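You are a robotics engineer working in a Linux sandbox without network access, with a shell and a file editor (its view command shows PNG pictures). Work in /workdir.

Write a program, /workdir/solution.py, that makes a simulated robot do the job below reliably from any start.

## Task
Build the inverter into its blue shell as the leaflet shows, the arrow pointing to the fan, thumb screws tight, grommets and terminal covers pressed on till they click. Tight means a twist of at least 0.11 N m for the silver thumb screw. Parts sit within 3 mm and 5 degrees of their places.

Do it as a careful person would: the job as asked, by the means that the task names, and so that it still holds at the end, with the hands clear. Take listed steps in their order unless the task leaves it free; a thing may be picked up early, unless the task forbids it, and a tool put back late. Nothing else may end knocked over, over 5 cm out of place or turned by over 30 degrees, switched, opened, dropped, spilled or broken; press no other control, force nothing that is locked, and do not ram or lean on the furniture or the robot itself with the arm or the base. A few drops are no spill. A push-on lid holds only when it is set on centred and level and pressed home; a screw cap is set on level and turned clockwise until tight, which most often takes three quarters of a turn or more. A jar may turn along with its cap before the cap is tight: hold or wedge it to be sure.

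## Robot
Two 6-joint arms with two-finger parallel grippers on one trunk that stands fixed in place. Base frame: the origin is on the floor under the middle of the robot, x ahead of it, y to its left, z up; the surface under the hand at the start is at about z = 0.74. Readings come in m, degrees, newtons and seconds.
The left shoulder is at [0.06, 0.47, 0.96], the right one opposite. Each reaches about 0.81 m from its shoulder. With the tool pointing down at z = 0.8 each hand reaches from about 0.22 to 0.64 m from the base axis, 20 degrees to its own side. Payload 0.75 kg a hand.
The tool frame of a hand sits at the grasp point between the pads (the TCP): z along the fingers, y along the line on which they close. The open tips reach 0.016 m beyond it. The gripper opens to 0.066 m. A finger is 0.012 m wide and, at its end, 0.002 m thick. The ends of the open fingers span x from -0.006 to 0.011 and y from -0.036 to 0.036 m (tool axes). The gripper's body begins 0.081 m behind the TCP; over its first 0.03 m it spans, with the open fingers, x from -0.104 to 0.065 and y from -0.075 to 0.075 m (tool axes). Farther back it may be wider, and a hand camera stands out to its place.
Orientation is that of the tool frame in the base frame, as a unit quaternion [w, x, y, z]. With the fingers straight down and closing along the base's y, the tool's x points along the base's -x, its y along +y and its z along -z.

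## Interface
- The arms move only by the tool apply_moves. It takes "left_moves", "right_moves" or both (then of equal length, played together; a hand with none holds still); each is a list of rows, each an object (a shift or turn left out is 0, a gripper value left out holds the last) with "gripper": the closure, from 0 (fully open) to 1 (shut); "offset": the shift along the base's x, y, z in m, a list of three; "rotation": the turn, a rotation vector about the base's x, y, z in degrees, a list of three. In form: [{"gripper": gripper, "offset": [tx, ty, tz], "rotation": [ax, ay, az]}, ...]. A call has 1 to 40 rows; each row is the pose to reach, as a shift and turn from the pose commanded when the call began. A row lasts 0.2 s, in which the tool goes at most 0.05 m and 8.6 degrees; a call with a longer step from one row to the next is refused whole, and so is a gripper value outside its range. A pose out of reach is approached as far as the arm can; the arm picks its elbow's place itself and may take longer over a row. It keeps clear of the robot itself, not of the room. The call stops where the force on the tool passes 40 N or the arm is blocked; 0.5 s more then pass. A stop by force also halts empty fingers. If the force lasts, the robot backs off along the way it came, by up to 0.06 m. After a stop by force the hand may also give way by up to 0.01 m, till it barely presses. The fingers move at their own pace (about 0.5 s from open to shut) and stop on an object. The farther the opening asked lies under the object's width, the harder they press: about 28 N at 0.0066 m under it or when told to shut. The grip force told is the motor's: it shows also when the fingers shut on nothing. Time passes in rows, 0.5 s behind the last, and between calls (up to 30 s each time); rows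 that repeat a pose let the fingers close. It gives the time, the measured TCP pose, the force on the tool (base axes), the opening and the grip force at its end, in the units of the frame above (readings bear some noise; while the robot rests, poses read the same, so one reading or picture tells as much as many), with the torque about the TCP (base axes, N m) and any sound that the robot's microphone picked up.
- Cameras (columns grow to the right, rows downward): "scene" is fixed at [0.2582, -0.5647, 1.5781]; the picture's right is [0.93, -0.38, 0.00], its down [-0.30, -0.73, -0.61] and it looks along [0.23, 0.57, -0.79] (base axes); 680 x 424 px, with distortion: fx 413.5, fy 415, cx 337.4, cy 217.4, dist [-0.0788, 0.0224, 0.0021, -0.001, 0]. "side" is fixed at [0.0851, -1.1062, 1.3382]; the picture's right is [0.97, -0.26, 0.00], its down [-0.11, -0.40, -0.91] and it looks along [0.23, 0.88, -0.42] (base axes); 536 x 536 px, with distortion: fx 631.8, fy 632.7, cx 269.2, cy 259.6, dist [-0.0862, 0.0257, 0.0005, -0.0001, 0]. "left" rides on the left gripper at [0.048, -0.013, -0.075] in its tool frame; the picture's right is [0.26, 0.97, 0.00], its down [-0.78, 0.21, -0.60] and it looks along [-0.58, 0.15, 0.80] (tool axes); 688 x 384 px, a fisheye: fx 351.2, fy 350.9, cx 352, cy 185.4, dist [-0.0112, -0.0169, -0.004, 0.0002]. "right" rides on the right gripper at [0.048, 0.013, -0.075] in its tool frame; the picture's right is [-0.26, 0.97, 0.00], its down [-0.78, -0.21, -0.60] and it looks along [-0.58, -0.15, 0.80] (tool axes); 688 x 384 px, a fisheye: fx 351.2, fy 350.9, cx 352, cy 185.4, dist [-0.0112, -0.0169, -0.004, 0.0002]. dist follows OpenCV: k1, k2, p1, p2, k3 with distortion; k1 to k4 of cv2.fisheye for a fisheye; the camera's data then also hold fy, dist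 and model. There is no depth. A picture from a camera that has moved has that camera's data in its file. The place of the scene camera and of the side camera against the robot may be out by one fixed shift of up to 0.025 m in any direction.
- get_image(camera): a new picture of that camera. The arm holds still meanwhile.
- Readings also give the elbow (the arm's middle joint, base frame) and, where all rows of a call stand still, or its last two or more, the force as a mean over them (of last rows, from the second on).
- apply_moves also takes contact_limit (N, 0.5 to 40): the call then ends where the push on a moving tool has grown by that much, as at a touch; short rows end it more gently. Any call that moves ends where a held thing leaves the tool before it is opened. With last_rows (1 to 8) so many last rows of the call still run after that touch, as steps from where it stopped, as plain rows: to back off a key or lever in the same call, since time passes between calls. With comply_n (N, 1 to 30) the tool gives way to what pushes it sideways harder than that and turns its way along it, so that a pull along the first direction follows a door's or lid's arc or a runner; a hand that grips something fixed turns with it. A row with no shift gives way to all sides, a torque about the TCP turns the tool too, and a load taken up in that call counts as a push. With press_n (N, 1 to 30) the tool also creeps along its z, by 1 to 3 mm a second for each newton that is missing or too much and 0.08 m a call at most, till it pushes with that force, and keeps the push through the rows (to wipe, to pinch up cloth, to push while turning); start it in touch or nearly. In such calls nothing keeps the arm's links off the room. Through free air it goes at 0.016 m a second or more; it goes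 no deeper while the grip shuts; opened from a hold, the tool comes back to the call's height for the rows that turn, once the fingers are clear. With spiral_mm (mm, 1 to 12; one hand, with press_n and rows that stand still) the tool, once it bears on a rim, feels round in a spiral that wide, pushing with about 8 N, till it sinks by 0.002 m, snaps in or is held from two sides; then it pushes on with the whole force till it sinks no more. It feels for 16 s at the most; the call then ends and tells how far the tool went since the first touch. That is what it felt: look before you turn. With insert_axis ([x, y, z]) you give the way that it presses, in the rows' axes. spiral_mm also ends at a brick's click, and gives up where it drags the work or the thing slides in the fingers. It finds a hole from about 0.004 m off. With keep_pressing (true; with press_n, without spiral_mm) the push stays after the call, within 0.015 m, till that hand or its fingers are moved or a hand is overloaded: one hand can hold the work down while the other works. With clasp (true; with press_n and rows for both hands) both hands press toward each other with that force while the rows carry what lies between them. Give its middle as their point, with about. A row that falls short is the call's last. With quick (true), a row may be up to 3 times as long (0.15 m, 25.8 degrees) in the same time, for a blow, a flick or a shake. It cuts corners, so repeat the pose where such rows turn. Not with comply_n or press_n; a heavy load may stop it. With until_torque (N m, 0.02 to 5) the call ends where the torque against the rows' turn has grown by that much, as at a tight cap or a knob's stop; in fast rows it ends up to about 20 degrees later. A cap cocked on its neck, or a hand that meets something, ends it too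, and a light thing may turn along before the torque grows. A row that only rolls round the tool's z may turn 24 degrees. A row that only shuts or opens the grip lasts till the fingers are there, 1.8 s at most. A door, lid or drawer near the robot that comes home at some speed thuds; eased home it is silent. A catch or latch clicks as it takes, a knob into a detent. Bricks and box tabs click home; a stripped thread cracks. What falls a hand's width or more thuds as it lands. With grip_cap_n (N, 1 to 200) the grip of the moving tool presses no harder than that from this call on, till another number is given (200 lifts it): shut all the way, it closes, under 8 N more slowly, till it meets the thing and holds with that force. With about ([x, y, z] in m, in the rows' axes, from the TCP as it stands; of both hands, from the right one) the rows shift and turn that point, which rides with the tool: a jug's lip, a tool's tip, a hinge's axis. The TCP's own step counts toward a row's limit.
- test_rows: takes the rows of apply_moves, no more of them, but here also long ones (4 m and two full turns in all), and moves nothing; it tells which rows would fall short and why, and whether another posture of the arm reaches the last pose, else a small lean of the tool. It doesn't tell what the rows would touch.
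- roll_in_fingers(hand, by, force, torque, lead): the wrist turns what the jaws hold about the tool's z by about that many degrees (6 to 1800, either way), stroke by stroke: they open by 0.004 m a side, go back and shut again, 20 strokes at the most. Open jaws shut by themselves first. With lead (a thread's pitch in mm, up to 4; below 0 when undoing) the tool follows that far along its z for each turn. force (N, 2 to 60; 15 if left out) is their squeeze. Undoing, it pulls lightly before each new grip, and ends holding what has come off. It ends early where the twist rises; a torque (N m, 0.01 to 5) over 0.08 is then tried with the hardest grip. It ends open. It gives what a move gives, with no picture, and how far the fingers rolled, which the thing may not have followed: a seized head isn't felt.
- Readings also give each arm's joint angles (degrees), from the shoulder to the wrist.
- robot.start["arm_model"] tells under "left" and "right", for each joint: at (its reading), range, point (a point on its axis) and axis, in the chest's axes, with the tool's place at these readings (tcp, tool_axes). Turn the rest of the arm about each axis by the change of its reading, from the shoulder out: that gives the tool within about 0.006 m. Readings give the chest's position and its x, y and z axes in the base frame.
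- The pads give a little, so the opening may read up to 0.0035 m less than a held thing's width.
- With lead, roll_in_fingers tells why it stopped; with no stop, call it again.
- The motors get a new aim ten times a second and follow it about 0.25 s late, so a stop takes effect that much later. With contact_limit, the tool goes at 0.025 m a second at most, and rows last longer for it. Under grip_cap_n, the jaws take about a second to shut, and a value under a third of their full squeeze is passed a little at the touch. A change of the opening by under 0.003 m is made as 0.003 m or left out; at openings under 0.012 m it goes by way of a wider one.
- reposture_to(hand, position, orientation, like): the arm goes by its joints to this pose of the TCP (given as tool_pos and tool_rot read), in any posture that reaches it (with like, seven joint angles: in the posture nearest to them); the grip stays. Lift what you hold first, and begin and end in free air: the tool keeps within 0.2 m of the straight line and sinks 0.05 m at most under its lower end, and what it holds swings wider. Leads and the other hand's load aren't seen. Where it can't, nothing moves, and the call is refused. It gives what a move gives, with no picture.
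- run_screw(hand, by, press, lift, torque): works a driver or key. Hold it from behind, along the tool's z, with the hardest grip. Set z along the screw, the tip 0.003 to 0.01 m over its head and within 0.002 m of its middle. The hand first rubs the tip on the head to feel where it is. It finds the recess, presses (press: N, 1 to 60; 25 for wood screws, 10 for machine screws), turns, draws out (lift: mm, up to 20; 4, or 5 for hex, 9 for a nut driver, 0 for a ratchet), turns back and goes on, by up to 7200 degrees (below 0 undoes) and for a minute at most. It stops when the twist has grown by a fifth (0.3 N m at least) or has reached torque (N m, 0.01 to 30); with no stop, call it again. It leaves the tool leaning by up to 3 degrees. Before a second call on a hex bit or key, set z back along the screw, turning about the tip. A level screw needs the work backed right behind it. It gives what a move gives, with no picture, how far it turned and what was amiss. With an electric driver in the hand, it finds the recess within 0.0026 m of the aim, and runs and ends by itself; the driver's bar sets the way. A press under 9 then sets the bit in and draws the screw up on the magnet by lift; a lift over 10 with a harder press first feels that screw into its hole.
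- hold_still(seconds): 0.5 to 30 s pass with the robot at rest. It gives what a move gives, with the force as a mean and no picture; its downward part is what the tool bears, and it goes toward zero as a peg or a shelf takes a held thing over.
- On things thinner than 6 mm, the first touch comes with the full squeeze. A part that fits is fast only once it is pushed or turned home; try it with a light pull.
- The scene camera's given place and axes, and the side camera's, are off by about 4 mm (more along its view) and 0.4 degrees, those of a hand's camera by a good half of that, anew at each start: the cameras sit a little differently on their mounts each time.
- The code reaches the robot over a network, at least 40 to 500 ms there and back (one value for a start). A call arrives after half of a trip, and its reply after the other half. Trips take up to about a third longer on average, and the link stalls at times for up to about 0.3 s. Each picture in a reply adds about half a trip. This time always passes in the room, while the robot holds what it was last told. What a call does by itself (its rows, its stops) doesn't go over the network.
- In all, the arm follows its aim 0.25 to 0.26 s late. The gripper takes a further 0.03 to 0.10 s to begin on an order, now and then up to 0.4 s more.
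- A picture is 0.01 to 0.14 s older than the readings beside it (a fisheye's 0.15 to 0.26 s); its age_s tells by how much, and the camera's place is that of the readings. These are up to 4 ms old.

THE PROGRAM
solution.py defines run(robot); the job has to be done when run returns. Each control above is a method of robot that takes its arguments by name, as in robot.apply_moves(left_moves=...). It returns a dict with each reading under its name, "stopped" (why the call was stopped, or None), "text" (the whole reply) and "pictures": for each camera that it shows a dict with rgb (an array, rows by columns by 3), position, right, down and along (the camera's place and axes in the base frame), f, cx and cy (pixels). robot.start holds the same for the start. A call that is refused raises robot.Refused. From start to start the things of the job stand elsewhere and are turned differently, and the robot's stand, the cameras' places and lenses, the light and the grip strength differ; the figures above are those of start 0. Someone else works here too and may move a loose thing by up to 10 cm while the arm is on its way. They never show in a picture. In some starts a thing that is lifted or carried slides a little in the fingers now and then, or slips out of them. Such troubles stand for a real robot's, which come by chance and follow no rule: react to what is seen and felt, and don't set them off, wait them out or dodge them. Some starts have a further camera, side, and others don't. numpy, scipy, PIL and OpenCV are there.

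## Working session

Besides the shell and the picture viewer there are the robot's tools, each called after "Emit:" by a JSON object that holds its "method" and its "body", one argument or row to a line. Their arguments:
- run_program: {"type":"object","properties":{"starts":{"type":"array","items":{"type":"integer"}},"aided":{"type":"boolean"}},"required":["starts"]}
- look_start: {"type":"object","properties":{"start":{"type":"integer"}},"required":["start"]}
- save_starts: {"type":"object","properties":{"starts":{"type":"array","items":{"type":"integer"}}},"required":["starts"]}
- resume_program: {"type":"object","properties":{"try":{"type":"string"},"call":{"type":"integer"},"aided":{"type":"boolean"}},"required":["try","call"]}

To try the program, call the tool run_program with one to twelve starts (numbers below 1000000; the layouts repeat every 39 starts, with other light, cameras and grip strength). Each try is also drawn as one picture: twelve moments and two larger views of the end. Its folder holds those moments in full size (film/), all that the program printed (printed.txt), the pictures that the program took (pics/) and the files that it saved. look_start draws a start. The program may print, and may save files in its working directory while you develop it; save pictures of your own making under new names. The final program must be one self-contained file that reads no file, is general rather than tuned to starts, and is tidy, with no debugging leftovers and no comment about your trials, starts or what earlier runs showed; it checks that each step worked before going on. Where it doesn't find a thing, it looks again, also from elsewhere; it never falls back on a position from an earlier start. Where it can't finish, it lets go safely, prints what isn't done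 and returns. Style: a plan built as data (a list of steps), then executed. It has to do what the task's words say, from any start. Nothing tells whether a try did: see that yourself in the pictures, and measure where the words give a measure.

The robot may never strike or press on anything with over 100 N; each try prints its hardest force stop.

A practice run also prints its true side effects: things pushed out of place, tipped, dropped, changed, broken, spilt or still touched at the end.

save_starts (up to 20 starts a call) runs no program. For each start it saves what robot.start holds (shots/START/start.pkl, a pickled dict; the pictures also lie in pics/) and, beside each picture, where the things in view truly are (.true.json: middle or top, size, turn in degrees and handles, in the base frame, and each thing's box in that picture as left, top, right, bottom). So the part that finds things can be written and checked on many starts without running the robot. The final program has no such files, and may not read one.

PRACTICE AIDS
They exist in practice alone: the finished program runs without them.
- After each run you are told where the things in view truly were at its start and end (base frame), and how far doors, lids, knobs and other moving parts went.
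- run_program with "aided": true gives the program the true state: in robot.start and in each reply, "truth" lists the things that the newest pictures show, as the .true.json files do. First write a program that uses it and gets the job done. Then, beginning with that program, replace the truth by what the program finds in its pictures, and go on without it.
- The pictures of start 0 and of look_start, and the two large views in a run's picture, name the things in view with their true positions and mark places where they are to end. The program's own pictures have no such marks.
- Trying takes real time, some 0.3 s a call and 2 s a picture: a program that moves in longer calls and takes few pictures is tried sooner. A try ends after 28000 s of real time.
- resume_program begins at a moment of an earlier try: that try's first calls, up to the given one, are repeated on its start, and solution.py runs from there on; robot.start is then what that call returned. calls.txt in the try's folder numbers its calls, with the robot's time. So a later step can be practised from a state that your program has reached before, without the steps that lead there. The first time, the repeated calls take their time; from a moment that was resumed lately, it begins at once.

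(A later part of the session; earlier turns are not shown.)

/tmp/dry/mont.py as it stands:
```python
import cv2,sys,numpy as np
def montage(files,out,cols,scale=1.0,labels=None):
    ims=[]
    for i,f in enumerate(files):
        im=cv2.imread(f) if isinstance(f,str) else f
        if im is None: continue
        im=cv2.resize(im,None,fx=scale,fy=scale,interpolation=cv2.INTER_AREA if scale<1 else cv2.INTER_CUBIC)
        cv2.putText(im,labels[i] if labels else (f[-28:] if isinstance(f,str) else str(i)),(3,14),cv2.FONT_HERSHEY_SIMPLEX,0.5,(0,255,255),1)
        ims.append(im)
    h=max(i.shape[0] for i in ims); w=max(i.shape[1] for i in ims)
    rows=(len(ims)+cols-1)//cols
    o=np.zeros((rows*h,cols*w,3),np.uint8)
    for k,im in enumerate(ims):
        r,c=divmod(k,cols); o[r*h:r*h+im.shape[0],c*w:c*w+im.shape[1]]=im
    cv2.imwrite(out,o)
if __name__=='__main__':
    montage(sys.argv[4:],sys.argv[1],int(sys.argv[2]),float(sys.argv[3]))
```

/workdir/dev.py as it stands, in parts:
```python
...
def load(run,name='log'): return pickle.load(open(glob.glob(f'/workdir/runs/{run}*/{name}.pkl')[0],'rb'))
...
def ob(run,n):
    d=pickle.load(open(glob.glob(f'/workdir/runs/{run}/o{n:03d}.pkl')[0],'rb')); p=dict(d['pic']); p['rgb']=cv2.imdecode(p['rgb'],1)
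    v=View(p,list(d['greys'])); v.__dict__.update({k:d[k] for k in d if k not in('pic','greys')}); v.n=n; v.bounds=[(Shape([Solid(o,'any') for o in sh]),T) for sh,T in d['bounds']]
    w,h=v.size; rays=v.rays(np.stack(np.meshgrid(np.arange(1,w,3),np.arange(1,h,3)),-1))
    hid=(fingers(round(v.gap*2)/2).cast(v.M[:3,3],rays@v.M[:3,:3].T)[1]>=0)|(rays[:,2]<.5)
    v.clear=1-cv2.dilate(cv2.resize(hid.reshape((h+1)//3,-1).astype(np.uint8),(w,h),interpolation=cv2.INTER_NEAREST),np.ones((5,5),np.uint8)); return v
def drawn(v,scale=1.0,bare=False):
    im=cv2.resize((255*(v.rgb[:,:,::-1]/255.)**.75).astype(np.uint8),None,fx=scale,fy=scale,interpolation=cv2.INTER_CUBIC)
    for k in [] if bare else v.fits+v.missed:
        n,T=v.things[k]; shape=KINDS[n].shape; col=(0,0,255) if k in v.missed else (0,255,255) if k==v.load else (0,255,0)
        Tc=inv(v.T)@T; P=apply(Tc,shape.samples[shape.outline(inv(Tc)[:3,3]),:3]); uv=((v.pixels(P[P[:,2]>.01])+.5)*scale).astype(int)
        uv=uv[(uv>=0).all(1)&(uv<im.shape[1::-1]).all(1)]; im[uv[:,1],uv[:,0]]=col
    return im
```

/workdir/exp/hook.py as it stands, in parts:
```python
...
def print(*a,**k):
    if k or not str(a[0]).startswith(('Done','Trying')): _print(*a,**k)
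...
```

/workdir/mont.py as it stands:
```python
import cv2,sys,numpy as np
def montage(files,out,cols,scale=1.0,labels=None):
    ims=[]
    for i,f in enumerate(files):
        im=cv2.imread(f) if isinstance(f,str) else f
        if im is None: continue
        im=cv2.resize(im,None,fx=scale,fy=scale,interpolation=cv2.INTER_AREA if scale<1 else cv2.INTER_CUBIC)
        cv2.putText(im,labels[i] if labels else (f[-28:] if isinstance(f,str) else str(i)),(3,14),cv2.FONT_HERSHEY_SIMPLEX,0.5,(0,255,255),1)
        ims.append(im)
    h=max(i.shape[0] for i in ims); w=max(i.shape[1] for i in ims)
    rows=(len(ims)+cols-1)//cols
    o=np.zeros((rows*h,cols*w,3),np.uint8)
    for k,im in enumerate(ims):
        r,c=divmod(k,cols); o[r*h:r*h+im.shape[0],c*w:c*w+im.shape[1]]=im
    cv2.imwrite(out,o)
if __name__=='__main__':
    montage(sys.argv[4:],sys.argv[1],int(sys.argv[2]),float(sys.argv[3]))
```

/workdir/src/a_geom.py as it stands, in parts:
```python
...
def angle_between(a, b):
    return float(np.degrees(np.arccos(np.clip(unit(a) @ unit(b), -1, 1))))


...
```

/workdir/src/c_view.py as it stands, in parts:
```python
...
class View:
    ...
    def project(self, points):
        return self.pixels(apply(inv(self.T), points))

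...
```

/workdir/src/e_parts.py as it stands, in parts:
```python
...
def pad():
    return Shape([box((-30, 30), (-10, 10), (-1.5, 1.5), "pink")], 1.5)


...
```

```bash
cd /workdir && cat src/o_fit.py src/p_plan.py src/q_run.py exp/hook.py exp/skip.txt dev.py sc.sh
```

```text
# ---------------------------------------------------------------- building parts in

LINER_LEAN = shift(y=-0.034) @ turn(X, 6) @ shift(y=0.034)  # leaves room for a finger between the liner and the wall
GRIP_PUSH, POKE_PUSH = 25, 60  # N, as asked for; a part slips in the fingers beyond the first
DEEP_TWIRL = turn(X, 180) @ shift(z=-0.0105)  # the tool's pose on a screw's seat, the fingertips just clear of the lid
HEAD = shift(z=0.01) @ turn(X, 180)
STROKE, LAST_STROKE = 280, 100  # degrees
TIGHT = 0.115  # N m


def set_in(berth):
    berth.insert()
    berth.let_go()


def check_fit(berth):
    """A part that does not sit right counts as loose again."""
    berth.confirm()
    if not berth.home:
        berth.thing.seat = None
        raise Trouble("the %s does not sit right" % berth.thing.name)


def lay_liner(berth):
    berth.lean = LINER_LEAN
    berth.approach()
    berth.enter(berth.entry.heights[0])
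    berth.arm.glide(berth.goal(0), pace=0.003, free=False)
    berth.rub(1, 0.002)
    berth.let_go(5)


def check_liner(berth):
    berth.cell.look_at(berth.thing.middle, 0.2, berth.thing)
    berth.confirm()
    berth.thing.watched = False


def check_lid(berth):
    check_fit(berth)
    for thing in berth.cell.riders(berth.cell.one(BOARD)):
        thing.watched = False


# ---- push fits

@contextmanager
def steadied(berth, T, gap):
    """Have the other hand hold the case by its fins if a push from the tool pose T would slide it. Yields how to brace it."""
    cell, helper, case = berth.cell, berth.arm.partner, berth.cell.one(LOWER)
    if berth.axis[2] > 0.9:
        yield lambda force: None
        return
    scenery = cell.scenery() + [(shape, T) for shape, _ in hand(gap)]
    costs = reach_costs(cell, FIN_GRASPS, case.pose)[cell.arms.index(helper)] + [crowding(g, case.pose, scenery) for g in FIN_GRASPS]
    if np.isinf(costs.min()):
        raise Trouble("the %s hand cannot hold the case" % helper.side)
    grasp = FIN_GRASPS[costs.argmin()]
    close_in(cell, Leg(case, helper, grasp, case.pose, None, None))
    try:
        hold = helper.lead(helper.q, 0)
        yield lambda force: helper.play([hold + helper.yielding(0.8 * force * berth.axis - min(force, 10) * Z, PINCH)] * 2)
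    finally:
        helper.relax()
        helper.grip(grasp.opening)
        helper.draw_back(0.04)


def press(berth, home, point, most, brace, highest=np.inf):
    """Push a point of the tool towards where it is in the pose `home`, harder and harder, until the part clicks.

    Tells whether it got below the height `highest`; if a light push does not do that, no harder one is tried.
    """
    arm, axis = berth.arm, berth.axis

    def height():
        return axis @ (apply(arm.tool.pose, point) - apply(home, point))

    def push(force, rows):
        aim = arm.lead(arm.reach(pose(height() * axis) @ home), 0) + arm.yielding(-force * axis, point)
        arm.play(aim + arm.tremor(pose(point), 0.5 * MM, rows))

    arm.clicked = arm.partner.clicked = False
    with suppress(Stopped):
        for force in (8, *range(15, most + 1, 5)):
            brace(force)
            push(force, 4)
            entered = height() < highest
            if arm.clicked or arm.partner.clicked or (force > 8 and not entered) or norm(arm.force) > 35:
                break
        for share in (0.5, 0):
            push(share * force, 0)
            brace(share * force)
    berth.clicked = arm.clicked or arm.partner.clicked
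    return berth.clicked or height() < highest


def push_on(berth):
    """Line a part up, and push it on as far as the grip can."""
    mouth = berth.entry.heights[0]
    berth.approach()
    with steadied(berth, berth.goal(0), berth.opening) as brace:
        for _ in range(2):
            berth.work_in(mouth - 0.0034)
            if press(berth, berth.goal(0), berth.lead[:3, 3], GRIP_PUSH, brace, mouth - MM):
                berth.release()
                break
            berth.back_out()
        else:
            raise Trouble("the %s does not go in" % berth.thing.name)
    berth.arm.draw_back(0.035)


def poke(berth):
    """Press on a part's end with the shut fingertips."""
    cell, thing = berth.cell, berth.thing
    places, ways = thing.kind.alike(berth.place), thing.kind.pokes
    costs = reach_costs(cell, ways, berth.host.pose @ places)
    costs[:, 1 - cell.arms.index(berth.arm)] += 1 if berth.axis[2] > 0.9 else np.inf
    for k, side, way in np.argwhere(costs < costs.min() + 3):
        costs[k, side, way] += crowding(ways[way], berth.host.pose @ places[k], cell.scenery([thing]), 0.02 * berth.axis)
    k, side, way = np.unravel_index(costs.argmin(), costs.shape)
    arm, home = cell.arms[side], places[k] @ ways[way].T
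    spot = inv(ways[way].T) @ shift(z=thing.kind.shape.high[2])

    def goal(short):
        return pose((berth.off[2] + short) * berth.axis) @ berth.host.pose @ home

    berth.arm, arm.busy = arm, True
    cell.travel(arm, goal(0.012) @ shift(z=-0.02), 0)
    with steadied(berth, goal(0), 0) as brace:
        sight(cell, arm, thing)
        arm.glide(goal(0.006), pace=0.012)
        cell.observe(arm, thing)
        arm.settle(goal(0) @ spot, spot, (1, 1, 1.2, 3, 3, 9), SHORT, tries=5)
        arm.advance(spot, SHORT + MM)
        press(berth, berth.host.pose @ home, spot[:3, 3], POKE_PUSH, brace)
        arm.glide(pose(0.015 * berth.axis) @ arm.tool.pose, pace=0.006, free=False)
    thing.loosen(doubt([0, 0, 4], 0))
    arm.unload()
    arm.draw_back(0.03)
    arm.grip(30)


def press_home(berth):
    """A part is home once it has clicked, or if the hardest push has left it in its place."""
    if not berth.clicked:
        poke(berth)
    if berth.clicked:
        berth.thing.put(berth.host, berth.place, doubt(0.3, [1, 1, 0]))
    berth.confirm()
    if not (berth.clicked or berth.home):
        raise Trouble("the %s has not clicked" % berth.thing.name)


# ---- screws

def wind(arm, angle, press):
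    """Turn what the fingers hold clockwise, pressing down. Returns the twists that are felt on the way."""
    start, twists = arm.lead(arm.q, 0) + arm.yielding(-press * Z, PINCH), []
    arm.play([start])
    for turned in (angle / 2, angle):
        arm.play([start + arm.clockwise * turned] * 5)
        twists.append(arm.moment[2])
    return twists


def take_head(berth, angle):
    """Wind the open hand back for a stroke, centre it on the screw and shut it."""
    arm, case = berth.arm, berth.cell.one(LOWER)
    arm.play([np.r_[arm.aim[:5], -arm.chain.sense * angle / 2]] * 2)
    case.loosen(carried(inv(case.pose) @ berth.thing.pose, doubt([1.5, 1.5, 0], [0, 0, 2])))
    berth.thing.loosen(doubt([0, 0, 0.5], 0))
    for _ in range(2):
        if berth.thing in berth.cell.observe(arm, berth.thing).fits:
            break
        arm.play([arm.aim + 25 * arm.clockwise] * 2)
    else:
        raise Trouble("the thumb screw is not to be seen in its hole")
    seat = berth.host.pose @ berth.place @ shift(*berth.off[:2])
    goal = seat @ turn(Z, heading((inv(seat) @ arm.tool.pose)[:3, 0])) @ DEEP_TWIRL
    arm.settle(goal @ HEAD, HEAD, (0.6, 0.6, 0.6, 1.2, 1.2, 10), tries=6)
    arm.grip(0)
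    if not holds(arm, TWIRL):
        raise Trouble("the fingers did not shut on the thumb screw")
    return angle / 2 - arm.chain.sense * arm.q[5]


def start_screw(berth):
    """Put a screw into its post and give it a first turn."""
    arm = berth.arm
    berth.place = berth.place @ turn(Z, STROKE / 2 + arm.chain.sense * arm.reach(berth.goal(0))[5])
    berth.insert(0.0045)
    wind(arm, STROKE, 6)
    berth.release()


def tighten(berth):
    """Turn a screw, stroke by stroke, until it has stood a firm twist for a whole stroke and more."""
    arm, twists = berth.arm, [0] * 4

    def over(height):
        return berth.host.pose @ berth.place @ turn(Z, -STROKE / 2) @ DEEP_TWIRL @ shift(z=-height)

    def tight():
        return sorted(twists[-4:])[1] > TIGHT

    if gap_between(over(0), arm.tool.pose)[0] > 0.012:
        berth.cell.travel(arm, over(0.035), TWIRL.opening)
        sight(berth.cell, arm, berth.thing)
        arm.glide(over(0.003), pace=0.006)
    try:
        for _ in range(20):
            angle = take_head(berth, STROKE if max(twists[-2:]) < TIGHT else LAST_STROKE)
            with suppress(Stopped):
                twists += wind(arm, angle, 2)
            arm.relax()
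            arm.grip(TWIRL.opening)
            if tight():
                break
    finally:
        arm.grip(TWIRL.opening)
        arm.draw_back(0.035)
    berth.confirm()
    if not (tight() and berth.home):
        raise Trouble("the thumb screw is not tight")


# ---------------------------------------------------------------- the job

@dataclass(eq=False)
class Step:
    """Fill each of the `seats` (poses in the lower shell's frame) with a part of a kind.

    `put` gets the held part into its seat; `secure` makes it fast and checks it.
    `host` is the part that it fits to; `steepest` limits the grasp's tilt; `steadied` asks for the other hand on the case.
    """
    text: str
    kind: Kind
    seats: list
    entry: Entry
    put: callable
    secure: callable
    host: Kind = LOWER
    steepest: int = 90
    steadied: bool = False

    @cached_property
    def fitting(self):
        """For each seat: the part's poses in it and the grasps that have room there, with the cost of their crowding."""
        ways = {id(seat): [(at, k, crowding(grasp, roomy(self.kind, at), built_before(self.kind), self.kind.rise * at[:3, 2]))
                           for at in self.kind.alike(seat)[:self.kind.sides:1 + self.kind.small] for k, grasp in enumerate(self.kind.grasps)
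                           if steepness(grasp) <= self.steepest and (at @ grasp.T)[2, 2] < -0.35] for seat in self.seats}
        return {key: [way for way in found if np.isfinite(way[2])] for key, found in ways.items()}


BOARD_SEAT = shift(z=0.0068)
FAN_SEAT, OUTLET_SEAT = shift(-0.1124, 0, 0.003) @ turn(Z, -90), shift(0.1124, 0, 0.003) @ turn(Z, 90)
END_ENTRY = Entry((0.0266,), 0.04, np.eye(4), (0.35, 0.7, 1.2, 1.5, 0.6, 0.8))
COVER_ENTRY = Entry((0.017,), 0.025, shift(z=-0.0095), (0.4, 0.4, 1.2, 1.5, 1.5, 9))
PLAN = [
    Step("press the grommets into the flanges", GROMMET, [shift(a * 0.07, b * 0.061, 0.0128) for a, b in CORNERS],
         Entry((0.0084,), 0.03, shift(z=-0.0127), (0.5, 0.5, 1.2, 2, 2, 9)), push_on, press_home, steepest=30),
    Step("lay the liner in the lower shell", LINER, [shift(z=0.003)],
         Entry((0.008,), 0.06, np.eye(4), (0.6, 0.8, 1.2, 1.5, 1, 0.8)), lay_liner, check_liner),
    Step("set the circuit board on the liner", BOARD, [BOARD_SEAT],
         Entry((0.023, 0.003), 0.045, np.eye(4), (0.5, 0.7, 1.2, 1, 0.6, 0.5)), set_in, check_fit),
    Step("lay the thermal pad on the heat sink", PAD, [BOARD_SEAT @ shift(-0.022, 0.0298, 0.049)],
         Entry((0.0,), 0.03, np.eye(4), (0.7, 0.6, 1.2, 2, 1.5, 1.2)), set_in, check_fit, host=BOARD),
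    Step("slide the fan end in at the arrow's head", FAN, [FAN_SEAT], END_ENTRY, set_in, check_fit),
    Step("slide the outlet end in", OUTLET, [OUTLET_SEAT], END_ENTRY, set_in, check_fit),
    Step("put the upper shell on", UPPER, [UPPER_SEAT],
         Entry((0.029,), 0.03, np.eye(4), (0.6, 0.35, 1.2, 1, 0.5, 0.25)), set_in, check_lid),
    Step("screw the thumb screws tight", SCREW, [UPPER_SEAT @ shift(a * 0.101, b * 0.0375, 0.0385) for a, b in CORNERS],
         Entry((0.01,), 0.025, SCREW_TIP, (0.35, 0.35, 1.2, 1, 1, 9)), start_screw, tighten, steepest=0),
] + [
    Step("press the %s on" % kind.name, kind, [FAN_SEAT @ shift(x, -0.0185, 0.042) @ turn(X, 90)], COVER_ENTRY, push_on, press_home,
         host=FAN, steadied=True) for kind, x in ((RED_COVER, 0.0271), (BLACK_COVER, -0.0271))
]


def put_back(cell, arm):
    """Put the part that a hand holds back where it was taken from."""
    leg = arm.leg
    if leg.thing.rest:
        site = Site(leg.pick, 0, cell.bench, Entry((0.013,), 0.025, np.eye(4), (0.6, 0.6, 1.2, 1.5, 1.5, 1.5)), leg.thing.rest)
        leg = leg._replace(site=site, place=leg.pick)
    berth = Berth(cell, leg)
    with suppress(Trouble):
        berth.insert()
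    if arm.load:
        berth.let_go()
        berth.confirm()


def clear_away(cell):
    """Get both hands empty and out of the way, as far as that can be done."""
    for arm in cell.arms:
        with suppress(Trouble, cell.robot.Refused):
            if arm.load:
                put_back(cell, arm)
        with suppress(Trouble, cell.robot.Refused):
            arm.busy = arm.load is not None
            cell.park(arm)


def carry_out(cell, stances, steps):
    """Do the first of the steps. After a trouble the hands are cleared and the rest of the step is planned anew."""
    step, case, berth, troubles = steps[0], cell.one(LOWER), None, 0
    while berth or free_seats(cell, step):
        try:
            if troubles and not case.lost:
                cell.look_at(case.middle, 0.25)
            for thing in cell.things:
                if thing.lost and thing.kind not in (RACK, STAND) and not seek(cell, thing) and thing.kind in (step.kind, LOWER, STRIP):
                    raise Trouble("the %s is nowhere to be seen" % thing.name)
            if berth is None or berth.thing.seat is None:
                stand_case(cell, stances, steps)
                berth = Berth(cell, fetch(cell, step))
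                step.put(berth)
            step.secure(berth)
            berth = None
        except (Trouble, cell.robot.Refused) as trouble:
            troubles += 1
            if troubles > 5 + len(step.seats):
                raise
            print("Trying again to %s: %s." % (step.text, trouble))
            if cell.attempt:
                cell.attempt[0].spoilt.append(cell.attempt[1])
            clear_away(cell)
            cell.attempt = None
    for arm in cell.arms:
        arm.spoilt.clear()


def run(robot):
    cell, steps = Cell(robot), list(PLAN)
    try:
        calibrate(cell)
        survey(cell)
        stances = Stances(cell)
        while steps:
            carry_out(cell, stances, steps)
            print("Done:", steps.pop(0).text)
    except (Trouble, robot.Refused) as trouble:
        print("Giving up: %s." % trouble)
    clear_away(cell)
    for step in steps:
        print("Not done:", step.text)
import pickle,time as _time,traceback,glob,sys
np.set_printoptions(linewidth=200,precision=1,suppress=True)
SIX=np.array([1e3,1e3,1e3,57.3,57.3,57.3])
NOTE=['']; COUNT=[0]; LOG=open('log.txt','w'); CALLS={'n':0,'t':0,'truth':[]}; KEEP=True; CELL=[None]
def say(*a): print(*a,file=LOG); LOG.flush()
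def note(*a): NOTE[0]=' '.join(str(x) for x in a); say(f'== t={CALLS["t"]:.0f} c={CALLS["n"]} cpu={_time.process_time():.0f}',NOTE[0])
def short(t): return {'lower shell':'low','upper shell':'up','circuit board':'board','thermal pad':'pad','fan end':'fan','outlet end':'out','grommet':'gro','thumb screw':'scr','red cover':'red','black cover':'blk'}.get(t.name,t.name)+(str(CELL[0].all(t.kind).index(t)) if t.kind.count>1 else '')
< truncated lines 359-427 >
...'oriented')
def _(old,views,kind,T):
    say('  match',kind.name,round(sys._getframe(2).f_locals['found'].score,2)); return old(views,kind,T)
@around(Cell,'measure_in')
def _(old,self,view,things,*a):
    old(self,view,things,*a)
    if sys._getframe(2).f_code.co_name=='inspect': say('  fit',[round(f.cover,2) for f in view.fits.values()],[round(f.cover,2) for f in view.missed.values()])
@around(None,'close_in')
def _(old,cell,leg):
    a=leg.arm; note('take',where(leg.thing),a.side,'tilt',steepness(leg.grasp),'w',leg.grasp.width,'q',a.joints_for(leg.pick@leg.grasp.T)); old(cell,leg)
    say('  shut',f'{a.gap:.1f}',twist(inv(leg.thing.pose@leg.grasp.T@TIPS)@a.tool.pose@TIPS)*SIX,where(leg.thing),true_near(leg.thing))
@around(None,'pick')
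def _(old,cell,leg):
    old(cell,leg); say('  inhand',f'{leg.arm.gap:.1f}',twist(leg.grasp.T@leg.thing.T)*SIX)
@around(Berth,'approach')
def _(old,self):
    note('bring',short(self.thing),'to','seat' if self.site.seat is not None else 'bench' if self.host is self.cell.bench else 'strip',(self.host.pose@self.place)[:3,3]*1e3,'q',self.arm.joints_for(self.goal(0))); old(self)
def _state(b,tag): say(f'  {tag}',b.off*SIX,'F',b.arm.force,f'gap {b.arm.gap:.1f}')
@around(Berth,'enter')
def _(old,self,h): old(self,h); _state(self,f'entered {h}')
@around(Berth,'sink')
def _(old,self,h): r=old(self,h); _state(self,f'sunk {r}'); return r
@around(None,'press')
def _(old,b,home,point,most,*a):
    arm=b.arm; play=arm.play; row=[]
    def spy(*a,**k):
        try: play(*a,**k)
        finally: row.append(f'{arm.force@b.axis:.0f}/{norm(arm.force):.0f}:{1e3*b.axis@(apply(arm.tool.pose,point)-apply(home,point)):.1f}')
    arm.play=spy
    try: return old(b,home,point,most,*a)
    finally: del arm.play; say('  press',most,' '.join(row),b.clicked)
@around(None,'poke')
def _(old,b): note('poke',short(b.thing)); old(b)
@around(Berth,'seen')
def _(old,self):
    r=old(self); say('  result',short(self.thing),r,self.off*SIX,true_off(self.thing)); return r
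@around(None,'wind')
def _(old,arm,angle,*a):
    r=old(arm,angle,*a); say(f'  wind {angle:.0f}',' '.join(f'{x:.3f}' for x in r),f'gap {arm.gap:.1f} F',arm.force); return r
@around(None,'take_head')
def _(old,b,angle): r=old(b,angle); say('  head',b.off[:3]*1e3,true_off(b.thing)); return r
@around(Berth,'rub')
def _(old,self,*a): h=self.off[2]*1e3; old(self,*a); _state(self,f'rub {a[0]} from {h:.1f}')
@around(None,'slide')
def _(old,cell,move):
    note('slide to',move.leg.place[:2,3],round(heading(move.leg.place[:3,0])),len(move.sweep)); old(cell,move); say('  slid',where(move.leg.thing),true_near(move.leg.thing))
@around(None,'seek')
def _(old,cell,thing): note('seek',short(thing)); r=old(cell,thing); say('  sought',where(thing),true_near(thing)); return r
# ---- checkpoints
def _names():
    K=[k for k in globals().values() if isinstance(k,Kind)]; return {k.name:k for k in K},[s for st in PLAN for s in st.seats]
def checkpoint(cell):
    K,seats=_names(); F=cell.belief.frames
    if any(a.load for a in cell.arms): return
    d=dict(P=cell.belief.P,bounds=[([o.corners*1e3 for o in sh.solids],T,sh.spacing*1e3) for sh,T in cell.bounds],count=COUNT[0],skip=MINE,n=CALLS['n'],time=CALLS['t'],
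      frames=[(f.T,F.index(f.parent) if f.parent else None) for f in F],
      things=[(t.name,next((i for i,r in enumerate(t.kind.rests) if r is t.rest),None),next((i for i,s in enumerate(seats) if s is t.seat),None),t.watched,t.haunts) for t in cell.things],
      arms=[(a.joints.offset,a.q,a.aim,a.aim_known,a.bias,a.drag,a.greys) for a in cell.arms])
    pickle.dump(d,open(f'ck{CALLS["n"]:04d}.pkl','wb')); say('CHECKPOINT',CALLS['n'],CALLS['t'])
def restore(cell,d):
    K,seats=_names()
    for name,r,s,w,ls in d['things']:
        t=cell.add(K[name]); t.rest=None if r is None else t.kind.rests[r]; t.seat=None if s is None else seats[s]; t.watched=w; t.haunts=ls
    F=cell.belief.frames
    for f,(T,p) in zip(F,d['frames']): f.T=T; f.parent=None if p is None else F[p]
    for a,x in zip(cell.arms,d['arms']): a.joints.offset,a.joints.q,a.aim,a.aim_known,a.bias,a.drag,a.greys=x
    cell.belief.P=d['P']; cell.bounds=[(Shape([Solid(o,'any') for o in sh],sp),T) for sh,T,sp in d['bounds']]; COUNT[0]=d['count']; CALLS['n']=d['n']
@around(None,'stand_case')
def _(old,cell,*a): checkpoint(cell); note('plan'); old(cell,*a)
@around(None,'fetch')
def _(old,cell,step): checkpoint(cell); return old(cell,step)
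RESUME=[None]
@around(None,'calibrate')
def _(old,cell):
    CELL[0]=cell
    if not RESUME[0]: old(cell)
@around(None,'survey')
def _(old,cell):
    if RESUME[0]: return restore(cell,RESUME[0])
    old(cell); note('surveyed',' '.join(where(t) for t in cell.things))
SKIP=eval(open('/workdir/exp/skip.txt').read())
@around(None,'carry_out')
def _(old,cell,stances,steps):
    name=steps[0].kind.name
    if name in MINE: return
    if name+'/2' in MINE: steps[0].seats=steps[0].seats[1:3]; steps[0].__dict__.pop('fitting',None)
    TROUBLES[0]=0
    try: old(cell,stances,steps)
    except (Trouble,Enough,cell.robot.Refused) as e: print('FAILED',name,e); say('FAILED',name,e); TROUBLES[0]=-9; clear_away(cell)
    say('STEP',name,f'{CALLS["t"]:.0f}')
class Enough(Exception): pass
TROUBLES=[0]
@around(None,'clear_away')
def _(old,cell):
    TROUBLES[0]+=1
    if TROUBLES[0]>5 and sys._getframe(2).f_code.co_name=='carry_out': raise Enough('enough')
    old(cell)
_print=print
def print(*a,**k):
    if k or not str(a[0]).startswith(('Done','Trying')): _print(*a,**k)
MINE=[]; LIMIT=4600
@around(None,'run')
def _(old,robot):
    if robot.start['time']>0:
        for f in sorted(glob.glob('/workdir/runs/*/ck*.pkl'))[::-1]:
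            d=pickle.load(open(f,'rb'))
            if all(np.abs(np.delete(robot.start[s+'_joint angles'],2)-x[1]).max()<.6 for s,x in zip(('left','right'),d['arms'])) and abs(d['time']-robot.start['time'])<3: RESUME[0]=d; say('resumed',f); break
        else: print('no checkpoint',robot.start['time']); return
        robot.start['pictures']=pickle.load(open('/workdir/shots/0/start.pkl','rb'))['pictures']
    else:
        for s,names in SKIP.items():
            if norm(np.subtract(pickle.load(open(f'/workdir/shots/{s}/start.pkl','rb'))['left_tool_pos'],robot.start['left_tool_pos']))<1e-3: MINE.extend(names)
    if RESUME[0]: MINE.extend(RESUME[0].get('skip',[]))
    try:
        old(Spy(robot)); CALLS['truth']=robot.get_image(camera='scene').get('truth',[])
        for t in CELL[0].things:
            if t.seat is not None: say('FINAL',short(t),true_off(t))
    except Exception: say(traceback.format_exc()); print(traceback.format_exc()[-300:])
    import resource; note('end rss',resource.getrusage(0).ru_maxrss//1024)
{s:['grommet','liner','circuit board','thermal pad','thumb screw/2'] for s in (2,6,21)}|{s:['grommet'] for s in (9,1)}
import os; os.environ["OMP_NUM_THREADS"]=os.environ["OPENBLAS_NUM_THREADS"]="1"
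import pickle,glob,json,os,sys,time
for _f in sorted(glob.glob('/workdir/src/*.py')): exec(compile(open(_f).read(),_f,'exec'))
from mont import montage
np.set_printoptions(linewidth=200,precision=2,suppress=True)
def load(run,name='log'): return pickle.load(open(glob.glob(f'/workdir/runs/{run}*/{name}.pkl')[0],'rb'))
def overlay(view,items,scale=2,crop=None,gamma=0.75):
    im=(255*(view.rgb[:,:,::-1]/255.)**gamma).astype(np.uint8)
    im=cv2.resize(im,None,fx=scale,fy=scale,interpolation=cv2.INTER_CUBIC)
    cols=[(0,0,255),(0,255,0),(255,0,255),(0,255,255),(255,255,0)]
    for k,(shape,T) in enumerate(items):
        Tc=inv(view.T)@T
        idx=shape.outline(inv(Tc)[:3,3]); P=apply(Tc,shape.samples[idx,:3]); uv=view.pixels(P[P[:,2]>.01])
        for u,v in (uv+.5)*scale-.5:
            if -5<u<1e4 and -5<v<1e4: cv2.circle(im,(int(round(u)),int(round(v))),0 if scale<2.5 else 1,cols[k%5],-1)
    if crop is not None:
        x0,y0,x1,y1=[int(c*scale) for c in crop]; im=im[y0:y1,x0:x1]
    return np.ascontiguousarray(im)
def crop_at(v,p,half=50,scale=3,items=()):
    u,w=np.clip(v.project(np.array(p)).astype(int),half,v.size-half)
    return overlay(v,items,scale,(u-half,w-half,u+half,w+half))
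def rect(v,F,o,ax,ay,x,y,res=5,gamma=.6,step=10):
    xs=np.arange(x[0],x[1],1/res); ys=np.arange(y[1],y[0],-1/res); P=np.array(o)+xs[None,:,None]*np.array(ax)+ys[:,None,None]*np.array(ay)
    uv=v.project(apply(F,P*MM)).astype(np.float32); im=cv2.remap(v.rgb[:,:,::-1].copy(),uv[...,0],uv[...,1],cv2.INTER_CUBIC); im=(255*(im/255.)**gamma).astype(np.uint8)
    for a in range(-400,400,step):
        for b in range(-400,400,step):
            if x[0]<a<x[1] and y[0]<b<y[1]: cv2.circle(im,(int((a-x[0])*res),int((y[1]-b)*res)),1,(0,255,255),-1)
        if x[0]<a<x[1]: cv2.putText(im,str(a),(int((a-x[0])*res)-10,im.shape[0]-4),0,.35,(0,255,0),1)
        if y[0]<a<y[1]: cv2.putText(im,str(a),(1,int((y[1]-a)*res)+4),0,.35,(0,255,0),1)
    return im
def tune(make,params,obs,fixed=(),rounds=(4,3,2,2),prior=1.0,verbose=True):
    """obs: list of dict(view,T,spread[,guess,extra]); joint fit of the dims and each pose (Schur)"""
    P=dict(params); names=[k for k in P if k not in fixed]; P0=dict(P)
    for o in obs: o.setdefault('guess',o['T'].copy())
    for reach in rounds:
        H=np.eye(len(names))/prior**2/25; b=np.array([P0[k]-P[k] for k in names])/prior**2/25; cov=[]
        sh=make(**P); S=sh.samples; D=[]
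        for k in names:
            s2=make(**{**P,k:P[k]+0.01}); d=np.zeros((len(S),3))
            for si,(a,c) in enumerate(zip(sh.solids,s2.solids)):
                dc=(c.corners-a.corners)/0.01
                if not np.abs(dc).max()>1e-9 or not a.drawn: continue
                rows=np.flatnonzero(S[:,13]==si); j=0
                for e in a.edges:
                    cnt=max(1,round(norm(e[1]-e[0])/sh.spacing)); t=((np.arange(cnt)+.5)/cnt)[:,None]
                    i0=np.abs(a.corners-e[0]).sum(1).argmin(); i1=np.abs(a.corners-e[1]).sum(1).argmin()
                    d[rows[j:j+cnt]]=dc[i0]*(1-t)+dc[i1]*t; j+=cnt
            D.append(d)
        D=np.array(D)
        for o in obs:
            v=o['view']
            f=fit_shape(v,sh,o['guess'],o['spread'],(reach,),start=o['T'],hidden_by=o.get('hid',())); o['T']=f.T; o['cover']=f.cover; cov.append(f.cover)
            sa=inv(v.T)@f.T; e=find_edges(v,sh,sa,reach,[(a,inv(v.T)@b_) for a,b_ in o.get('hid',())])
            if len(e.index)<6: continue
            miss,J=edge_misfit(v,sa,e); sc=max(.6,reach/3); w=e.weights/(1+(miss/sc)**2)**2
            Jd=np.einsum('knj,nj->nk',D[:,e.index],J[:,:3])
            pr=np.linalg.inv(o['spread']); A=pr+J.T@(w[:,None]*J); B=J.T@(w[:,None]*Jd); g=J.T@(w*miss)-pr@twist(inv(o['guess'])@f.T)
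            H+=Jd.T@(w[:,None]*Jd)-B.T@np.linalg.solve(A,B); b+=Jd.T@(w*miss)-B.T@np.linalg.solve(A,g)
        st=np.linalg.solve(H,b)
        for k,s in zip(names,st): P[k]+=s
    sd=np.sqrt(np.diag(np.linalg.inv(H)))
    if verbose: print('cover',np.round(np.percentile(cov,[0,10,50,90]),2),', '.join(f'{k}={P[k]:.2f}'+(f'(±{s:.1f})' if s>.15 else '') for k,s in zip(names,sd)))
    return P
def read_pic(path):
    p=json.load(open(path[:-3]+'json')); p['rgb']=cv2.imread(path)[:,:,::-1].copy(); return p
def start_of(s): return pickle.load(open(f'/workdir/shots/{s}/start.pkl','rb'))
def obs(run,n):
    d=pickle.load(open(glob.glob(f'/workdir/runs/{run}/o{n:03d}.pkl')[0],'rb')); p=dict(d['pic']); p['rgb']=cv2.imdecode(p['rgb'],1)
    v=View(p); v.T=d['T']; v.things=d['things']; v.gap=d['gap']; v.M=d['M']; v.side=d['side']; v.load=d['load']; v.note=d.get('note'); v.tool=d.get('tool'); v.n=n
    w,h=v.size; rays=v.rays(np.stack(np.meshgrid(np.arange(1,w,3),np.arange(1,h,3)),-1))
    hid=(fingers(round(v.gap*2)/2).cast(v.M[:3,3],rays@v.M[:3,:3].T)[1]>=0)|(rays[:,2]<.5)
    v.clear=1-cv2.dilate(cv2.resize(hid.reshape((h+1)//3,-1).astype(np.uint8),(w,h),interpolation=cv2.INTER_NEAREST),np.ones((5,5),np.uint8)); return v
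def all_obs(run): return [obs(run,int(f[-7:-4])) for f in sorted(glob.glob(f'/workdir/runs/{run}*/o???.pkl'))]
def poses(v,k): return [T for n,T in v.things if n==k]
def survey_log(s,run='027'):
    d=pickle.load(open(f'/workdir/runs/{run}_start{s}/log.pkl','rb'))
    for l in d['log']: l['pic']=dict(l['pic'],rgb=cv2.imdecode(l['pic']['rgb'],1))
    for k,p in d['start']['pictures'].items(): p['rgb']=cv2.imdecode(p['rgb'],1)
    return d
def replay(s,run='027'):
    d=survey_log(s,run)
    class R: start=d['start']
    cell=Cell(R); [a.sight_fingers(d['start']['pictures'][a.side]) for a in cell.arms]; shots=[]
    for l in d['log'][1:]:
        a=cell.arms[l['side']=='right']; a.read(l['reply']); v=a.take(l['pic']); v.arm,v.reply=a,l['reply']; shots.append(v)
    tr={(t['name'],tuple(t['centre'])):t for l in d['log'] for t in l['truth']}
    return cell,shots,list(tr.values())

def calibrated(s):
    cell,V,tr=replay(s); c=pickle.load(open(f'/workdir/v/cal{s}.pkl','rb')); K={k.name:k for k in list(globals().values()) if isinstance(k,Kind)}
    for v,T in zip(V,c['T']): v.T=T
    return V,tr,[(n,K[n].shape,T) for n,T in c['things']],[(Shape([Solid(o,'any') for o in sh]),T) for sh,T in c['B']]
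KINDS={k.name:k for k in list(globals().values()) if isinstance(k,Kind)}
def ob(run,n):
    d=pickle.load(open(glob.glob(f'/workdir/runs/{run}/o{n:03d}.pkl')[0],'rb')); p=dict(d['pic']); p['rgb']=cv2.imdecode(p['rgb'],1)
    v=View(p,list(d['greys'])); v.__dict__.update({k:d[k] for k in d if k not in('pic','greys')}); v.n=n; v.bounds=[(Shape([Solid(o,'any') for o in sh]),T) for sh,T in d['bounds']]
    w,h=v.size; rays=v.rays(np.stack(np.meshgrid(np.arange(1,w,3),np.arange(1,h,3)),-1))
    hid=(fingers(round(v.gap*2)/2).cast(v.M[:3,3],rays@v.M[:3,:3].T)[1]>=0)|(rays[:,2]<.5)
    v.clear=1-cv2.dilate(cv2.resize(hid.reshape((h+1)//3,-1).astype(np.uint8),(w,h),interpolation=cv2.INTER_NEAREST),np.ones((5,5),np.uint8)); return v
def drawn(v,scale=1.0,bare=False):
    im=cv2.resize((255*(v.rgb[:,:,::-1]/255.)**.75).astype(np.uint8),None,fx=scale,fy=scale,interpolation=cv2.INTER_CUBIC)
    for k in [] if bare else v.fits+v.missed:
        n,T=v.things[k]; shape=KINDS[n].shape; col=(0,0,255) if k in v.missed else (0,255,255) if k==v.load else (0,255,0)
        Tc=inv(v.T)@T; P=apply(Tc,shape.samples[shape.outline(inv(Tc)[:3,3]),:3]); uv=((v.pixels(P[P[:,2]>.01])+.5)*scale).astype(int)
        uv=uv[(uv>=0).all(1)&(uv<im.shape[1::-1]).all(1)]; im[uv[:,1],uv[:,0]]=col
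    return im
#!/bin/bash
# sc.sh RUN_startS from to : terse log
awk -v p="$2" -v q="$3" '$0~p{f=1} f&&q!=""&&$0~q{print;exit} f' runs/$1/log.txt | grep -v "^ o\|^ s \|CHECKP\|plan$\|  match\|  fit\|  search\|inspect\|  -> \| seek " | sed -E 's/ +/ /g; s/\[ /[/g; s/\. / /g; s/\.\]/]/g; s/ c=[0-9]+ cpu=[0-9]+//; s/== t=/@/; s/ q \[.*//; s/ < (carry_out|run|<module>).*//; s/: the force on the tool.*one//; s/; the commanded pose is now the measured one//; s/\.0 t/ t/g; s/ gap [0-9.]+//; s/ w [0-9.]+$//; s/the thumb screw//; s/-0 /0 /g; s/TRUEOFF/TO/' | cut -c1-${W:-170} | grep -v "${X:-^$}" | head -${4:-200}
```

```bash
cd /workdir && sed -n 8,80p exp/hook.py | cut -c1-260; cat see.py; cat /tmp/d.py; ls runs | tail -20
```

```text
def true_near(t):
    key=t.name.split()[-1] if t.kind in(BOARD,PAD,SCREW,RED_COVER,BLACK_COVER) else t.name.split()[0]
    c=[x for x in CALLS['truth'] if key in x['name']]
    if not c: return ''
    x=min(c,key=lambda x:norm(np.array(x['centre'])-t.middle)); return f"true{(np.array(x['centre'])*1e3).round()} y{x['yaw']} t{x['tilt']}"
def true_off(t):
    key=t.name.split()[-1] if t.kind in(BOARD,PAD,SCREW,RED_COVER,BLACK_COVER) else t.name.split()[0]
    c=[x for x in CALLS['truth'] if key in x['name']]; L=[x for x in CALLS['truth'] if 'lower' in x['name']]
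    if not c or not L or t.seat is None: return true_near(t)
    x=min(c,key=lambda x:norm(np.array(x['centre'])-t.middle)); L=L[0]
    d=apply(turn(Z,-L['yaw']),np.subtract(x['centre'],L['centre']))+LOWER.shape.middle-apply(t.seat,t.shape.middle)
    return f"TRUEOFF{d*1e3} y{(x['yaw']-L['yaw']+45)%90-45:.0f} t{x['tilt']}"
def where(t): return f'{short(t)}{(t.middle*1e3).round()} y{heading(t.pose[:3,0]):.0f} t{angle_between(t.pose[:3,2],Z):.0f}' if not t.lost else short(t)+' lost'
class Spy:
    def __init__(s,robot): s.r=robot; s.start=robot.start; s.Refused=robot.Refused
    def __getattr__(s,name):
        def call(**k):
            try: r=getattr(s.r,name)(**k)
            except s.Refused as e: say('   !! REFUSED',name,e); CALLS['n']+=1; raise
            CALLS['n']+=1; CALLS['t']=r.get('time',CALLS['t'])
            if CALLS['t']>LIMIT: raise SystemError('time limit')
            if name=='get_image': CALLS['truth']=r.get('truth',[])
            extra=[l for l in r['text'].split('\n') if l and not l.startswith(('time','left_','right_','left joints','right joints','chest','stops so far','truth'))]
            if extra and name!='get_image': say('   !!',r.get('time'),' | '.join(extra)[:300])
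            return r
        return call
def _overlay(view,items,scale=1.5):
    im=cv2.resize((255*(view.rgb[:,:,::-1]/255.)**.75).astype(np.uint8),None,fx=scale,fy=scale,interpolation=cv2.INTER_CUBIC)
    for shape,T,col in items:
        Tc=inv(view.T)@T; P=apply(Tc,shape.samples[shape.outline(inv(Tc)[:3,3]),:3]); uv=((view.pixels(P[P[:,2]>.01])+.5)*scale).astype(int)
        uv=uv[(uv>=0).all(1)&(uv<im.shape[1::-1]).all(1)]; im[uv[:,1],uv[:,0]]=col
    return im
def around(owner,name):
    def deco(f):
        old=getattr(owner,name) if owner else globals()[name]
        new=lambda *a,**k: f(old,*a,**k)
        setattr(owner,name,new) if owner else globals().__setitem__(name,new)
    return deco
@around(Cell,'observe')
def _(old,self,arm,*a):
    before={t:t.pose for t in self.things}; tool=arm.tool.pose
    v=old(self,arm,*a); COUNT[0]+=1; v.n=COUNT[0]
    def mv(t): return norm((apply(inv(arm.tool.pose)@t.pose,t.shape.middle)-apply(inv(tool)@before[t],t.shape.middle)))*1e3
    say(f' o{COUNT[0]} {arm.side[0]} '+' '.join(f'{short(t)}:{f.cover:.2f}/{mv(t):.1f}' for t,f in v.fits.items())+' | '+' '.join(f'{short(t)}:{f.cover:.2f}({f.seen})' for t,f in v.missed.items() if f.seen>12))
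    pickle.dump(dict(T=v.T,M=arm.camera.T,gap=arm.gap,side=arm.side,things=[(t.name,t.pose) for t in self.things],fits=[self.things.index(t) for t in v.fits],missed=[self.things.index(t) for t in v.missed],note=NOTE[0],time=CALLS['t'],tool=arm.tool.pose,load=a
    return v
@around(Arm,'take')
def _(old,self,picture): CALLS['pic']=dict(picture,rgb=cv2.imencode('.png',picture['rgb'],[16,1])[1]); return old(self,picture)
N=[0]; NUD=open('nudges.txt','w'); STE=open('steers.txt','w')
@around(Arm,'settle')
def _(old,self,goal,spot,*a,**k):
    N[0]=0; r=old(self,goal,spot,*a,**k); say(f' s n={N[0]} left={r:.2f}',-twist(inv(self.tool.pose@spot)@goal)*SIX); return r
@around(Arm,'nudge')
def _(old,self,step):
    q=self.q; old(self,step); N[0]+=1; NUD.write(' '.join(f'{x:.3f}' for x in np.r_[N[0],step,self.q-q,self.bias,self.drag])+'\n'); NUD.flush()
@around(Arm,'steer')
def _(old,self,path,gap=None,free=True):
    q=self.q; b=self.bias.copy(); d=self.drag.copy(); old(self,path,gap,free); late=path[-1]-([q]+list(path))[len(path)//2]
    if free: STE.write(self.side+' '+(short(self.load) if self.load else '-')+' '+' '.join(f'{x:.3f}' for x in np.r_[path[-1],late,self.q-path[-1],b,d])+'\n'); STE.flush()
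def _trouble(self,*a):
    Exception.__init__(self,*a); say('   TROUBLE',a,'@',' < '.join(f.name for f in traceback.extract_stack()[-2:-14:-1] if f.name not in('_','<lambda>')))
Trouble.__init__=_trouble
@around(None,'search')
def _(old,views,kind,*a):
    r=old(views,kind,*a); say('  search',kind.name,' '.join(f'{m.score:.2f}/{m.gain*1e6:.0f}@{m.T[0,3]:.3f},{m.T[1,3]:.3f}' for m in r)); return r
@around(None,'inspect')
def _(old,cell,thing,kind,spot):
    note('inspect',thing.name,spot*1e3); old(cell,thing,kind,spot); say('  ->',where(thing),true_near(thing))
@around(None,'oriented')
def _(old,views,kind,T):
    say('  match',kind.name,round(sys._getframe(2).f_locals['found'].score,2)); return old(views,kind,T)
@around(Cell,'measure_in')
def _(old,self,view,things,*a):
"""see.py RUN n n n ... [z=scale] [c=x0,y0,x1,y1] [b] -> v/see.png"""
from dev import *
a=sys.argv[2:]; opt=dict(x.split('=') for x in a if '=' in x); z=float(opt.get('z',1)); ims=[]; run=sys.argv[1]
for x in a:
    if ':' in x: run,x=x.split(':')
    if not x.isdigit(): continue
    v=ob(run,int(x)); im=drawn(v,z,'b' in a)
    if 'c' in opt: x0,y0,x1,y1=[int(float(c)*z) for c in opt['c'].split(',')]; im=np.ascontiguousarray(im[y0:y1,x0:x1])
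    cv2.putText(im,f'{v.n} {v.note[:24]}',(4,14),0,.45,(255,255,255),1); ims.append(im)
k=max(1,min(len(ims),1500//ims[0].shape[1])); ims+=[ims[0]*0]*(-len(ims)%k); cv2.imwrite('v/see.png',np.vstack([np.hstack(ims[i:i+k]) for i in range(0,len(ims),k)]))
from dev import *
def face(r,top,paint,depth=9): return Shape([lathe((0,0,0),[(top-.1,r),(top,r)],paint),lathe((0,0,0),[(top-depth,r-.05),(top-.1,r-.05)],'any',drawn=False)],0.7)
data=[]
for run in sorted(glob.glob('runs/035_*')):
    run=run[5:]
    for f in sorted(glob.glob(f'runs/{run}/o???.pkl')):
        d=pickle.load(open(f,'rb'))
        if d['load'] is not None and d['things'][d['load']][0] in('thumb screw','red cover','black cover'):
            data.append((run,int(f[-7:-4]),d['things'][d['load']][0],d['note']))
pickle.dump(data,open('v/held.pkl','wb')); print(len(data))
029_start9
030_start27
030_start3
030_start9
031_start3
032_start2
032_start27
032_start3
032_start6
032_start9
033_start9
035_start0
035_start1
035_start12
035_start2
035_start21
035_start3
035_start6
035_start8
035_start9
```

```bash
cd /workdir && cat > /tmp/a.py <<'E'
from dev import *
D=pickle.load(open('v/held.pkl','rb'))
import collections
rows=[]
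for run,n,k,note in D:
    d=pickle.load(open(f'runs/{run}/o{n:03d}.pkl','rb'))
    T=d['things'][d['load']][1]; eye=d['T'][:3,3]
    a=angle_between(T[:3,2],eye-T[:3,3]); rows.append((run,n,k,note,a,d['load'] in d['fits']))
pickle.dump(rows,open('v/held2.pkl','wb'))
for k in('thumb screw','red cover','black cover'):
    print(k,np.histogram([r[4] for r in rows if r[2]==k],np.arange(0,181,15))[0])
S=[r for r in rows if r[2]=='thumb screw' and r[4]<50]
rng=np.random.default_rng(0); ims=[]
for i in rng.choice(len(S),18,replace=False):
    run,n,k,note,a,ok=S[i]; v=ob(run,n); T=v.things[v.load][1]
    u,w=v.project(T[:3,3]).astype(int); im=drawn(v,2.5,True); im=np.ascontiguousarray(im[max(0,int((w-48)*2.5)):,max(0,int((u-48)*2.5)):][:240,:240])
    im=np.pad(im,((0,240-im.shape[0]),(0,240-im.shape[1]),(0,0)))
    cv2.putText(im,f'{run[9:]}:{n} {a:.0f} {note[6:22]}',(2,12),0,.42,(0,255,255),1); ims.append(im)
cv2.imwrite('v/see.png',np.vstack([np.hstack(ims[i:i+6]) for i in range(0,18,6)]))
E
PYTHONPATH=$PYTHONPATH:. python /tmp/a.py
```

```text
thumb screw [ 82 195  12   5  53  18   4  17   7   8   0   0]
red cover [24 19  0  4 14  0  5  0  0  0  0  0]
black cover [18 17  0  4 20  0  0  0  0  0  0  0]
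```

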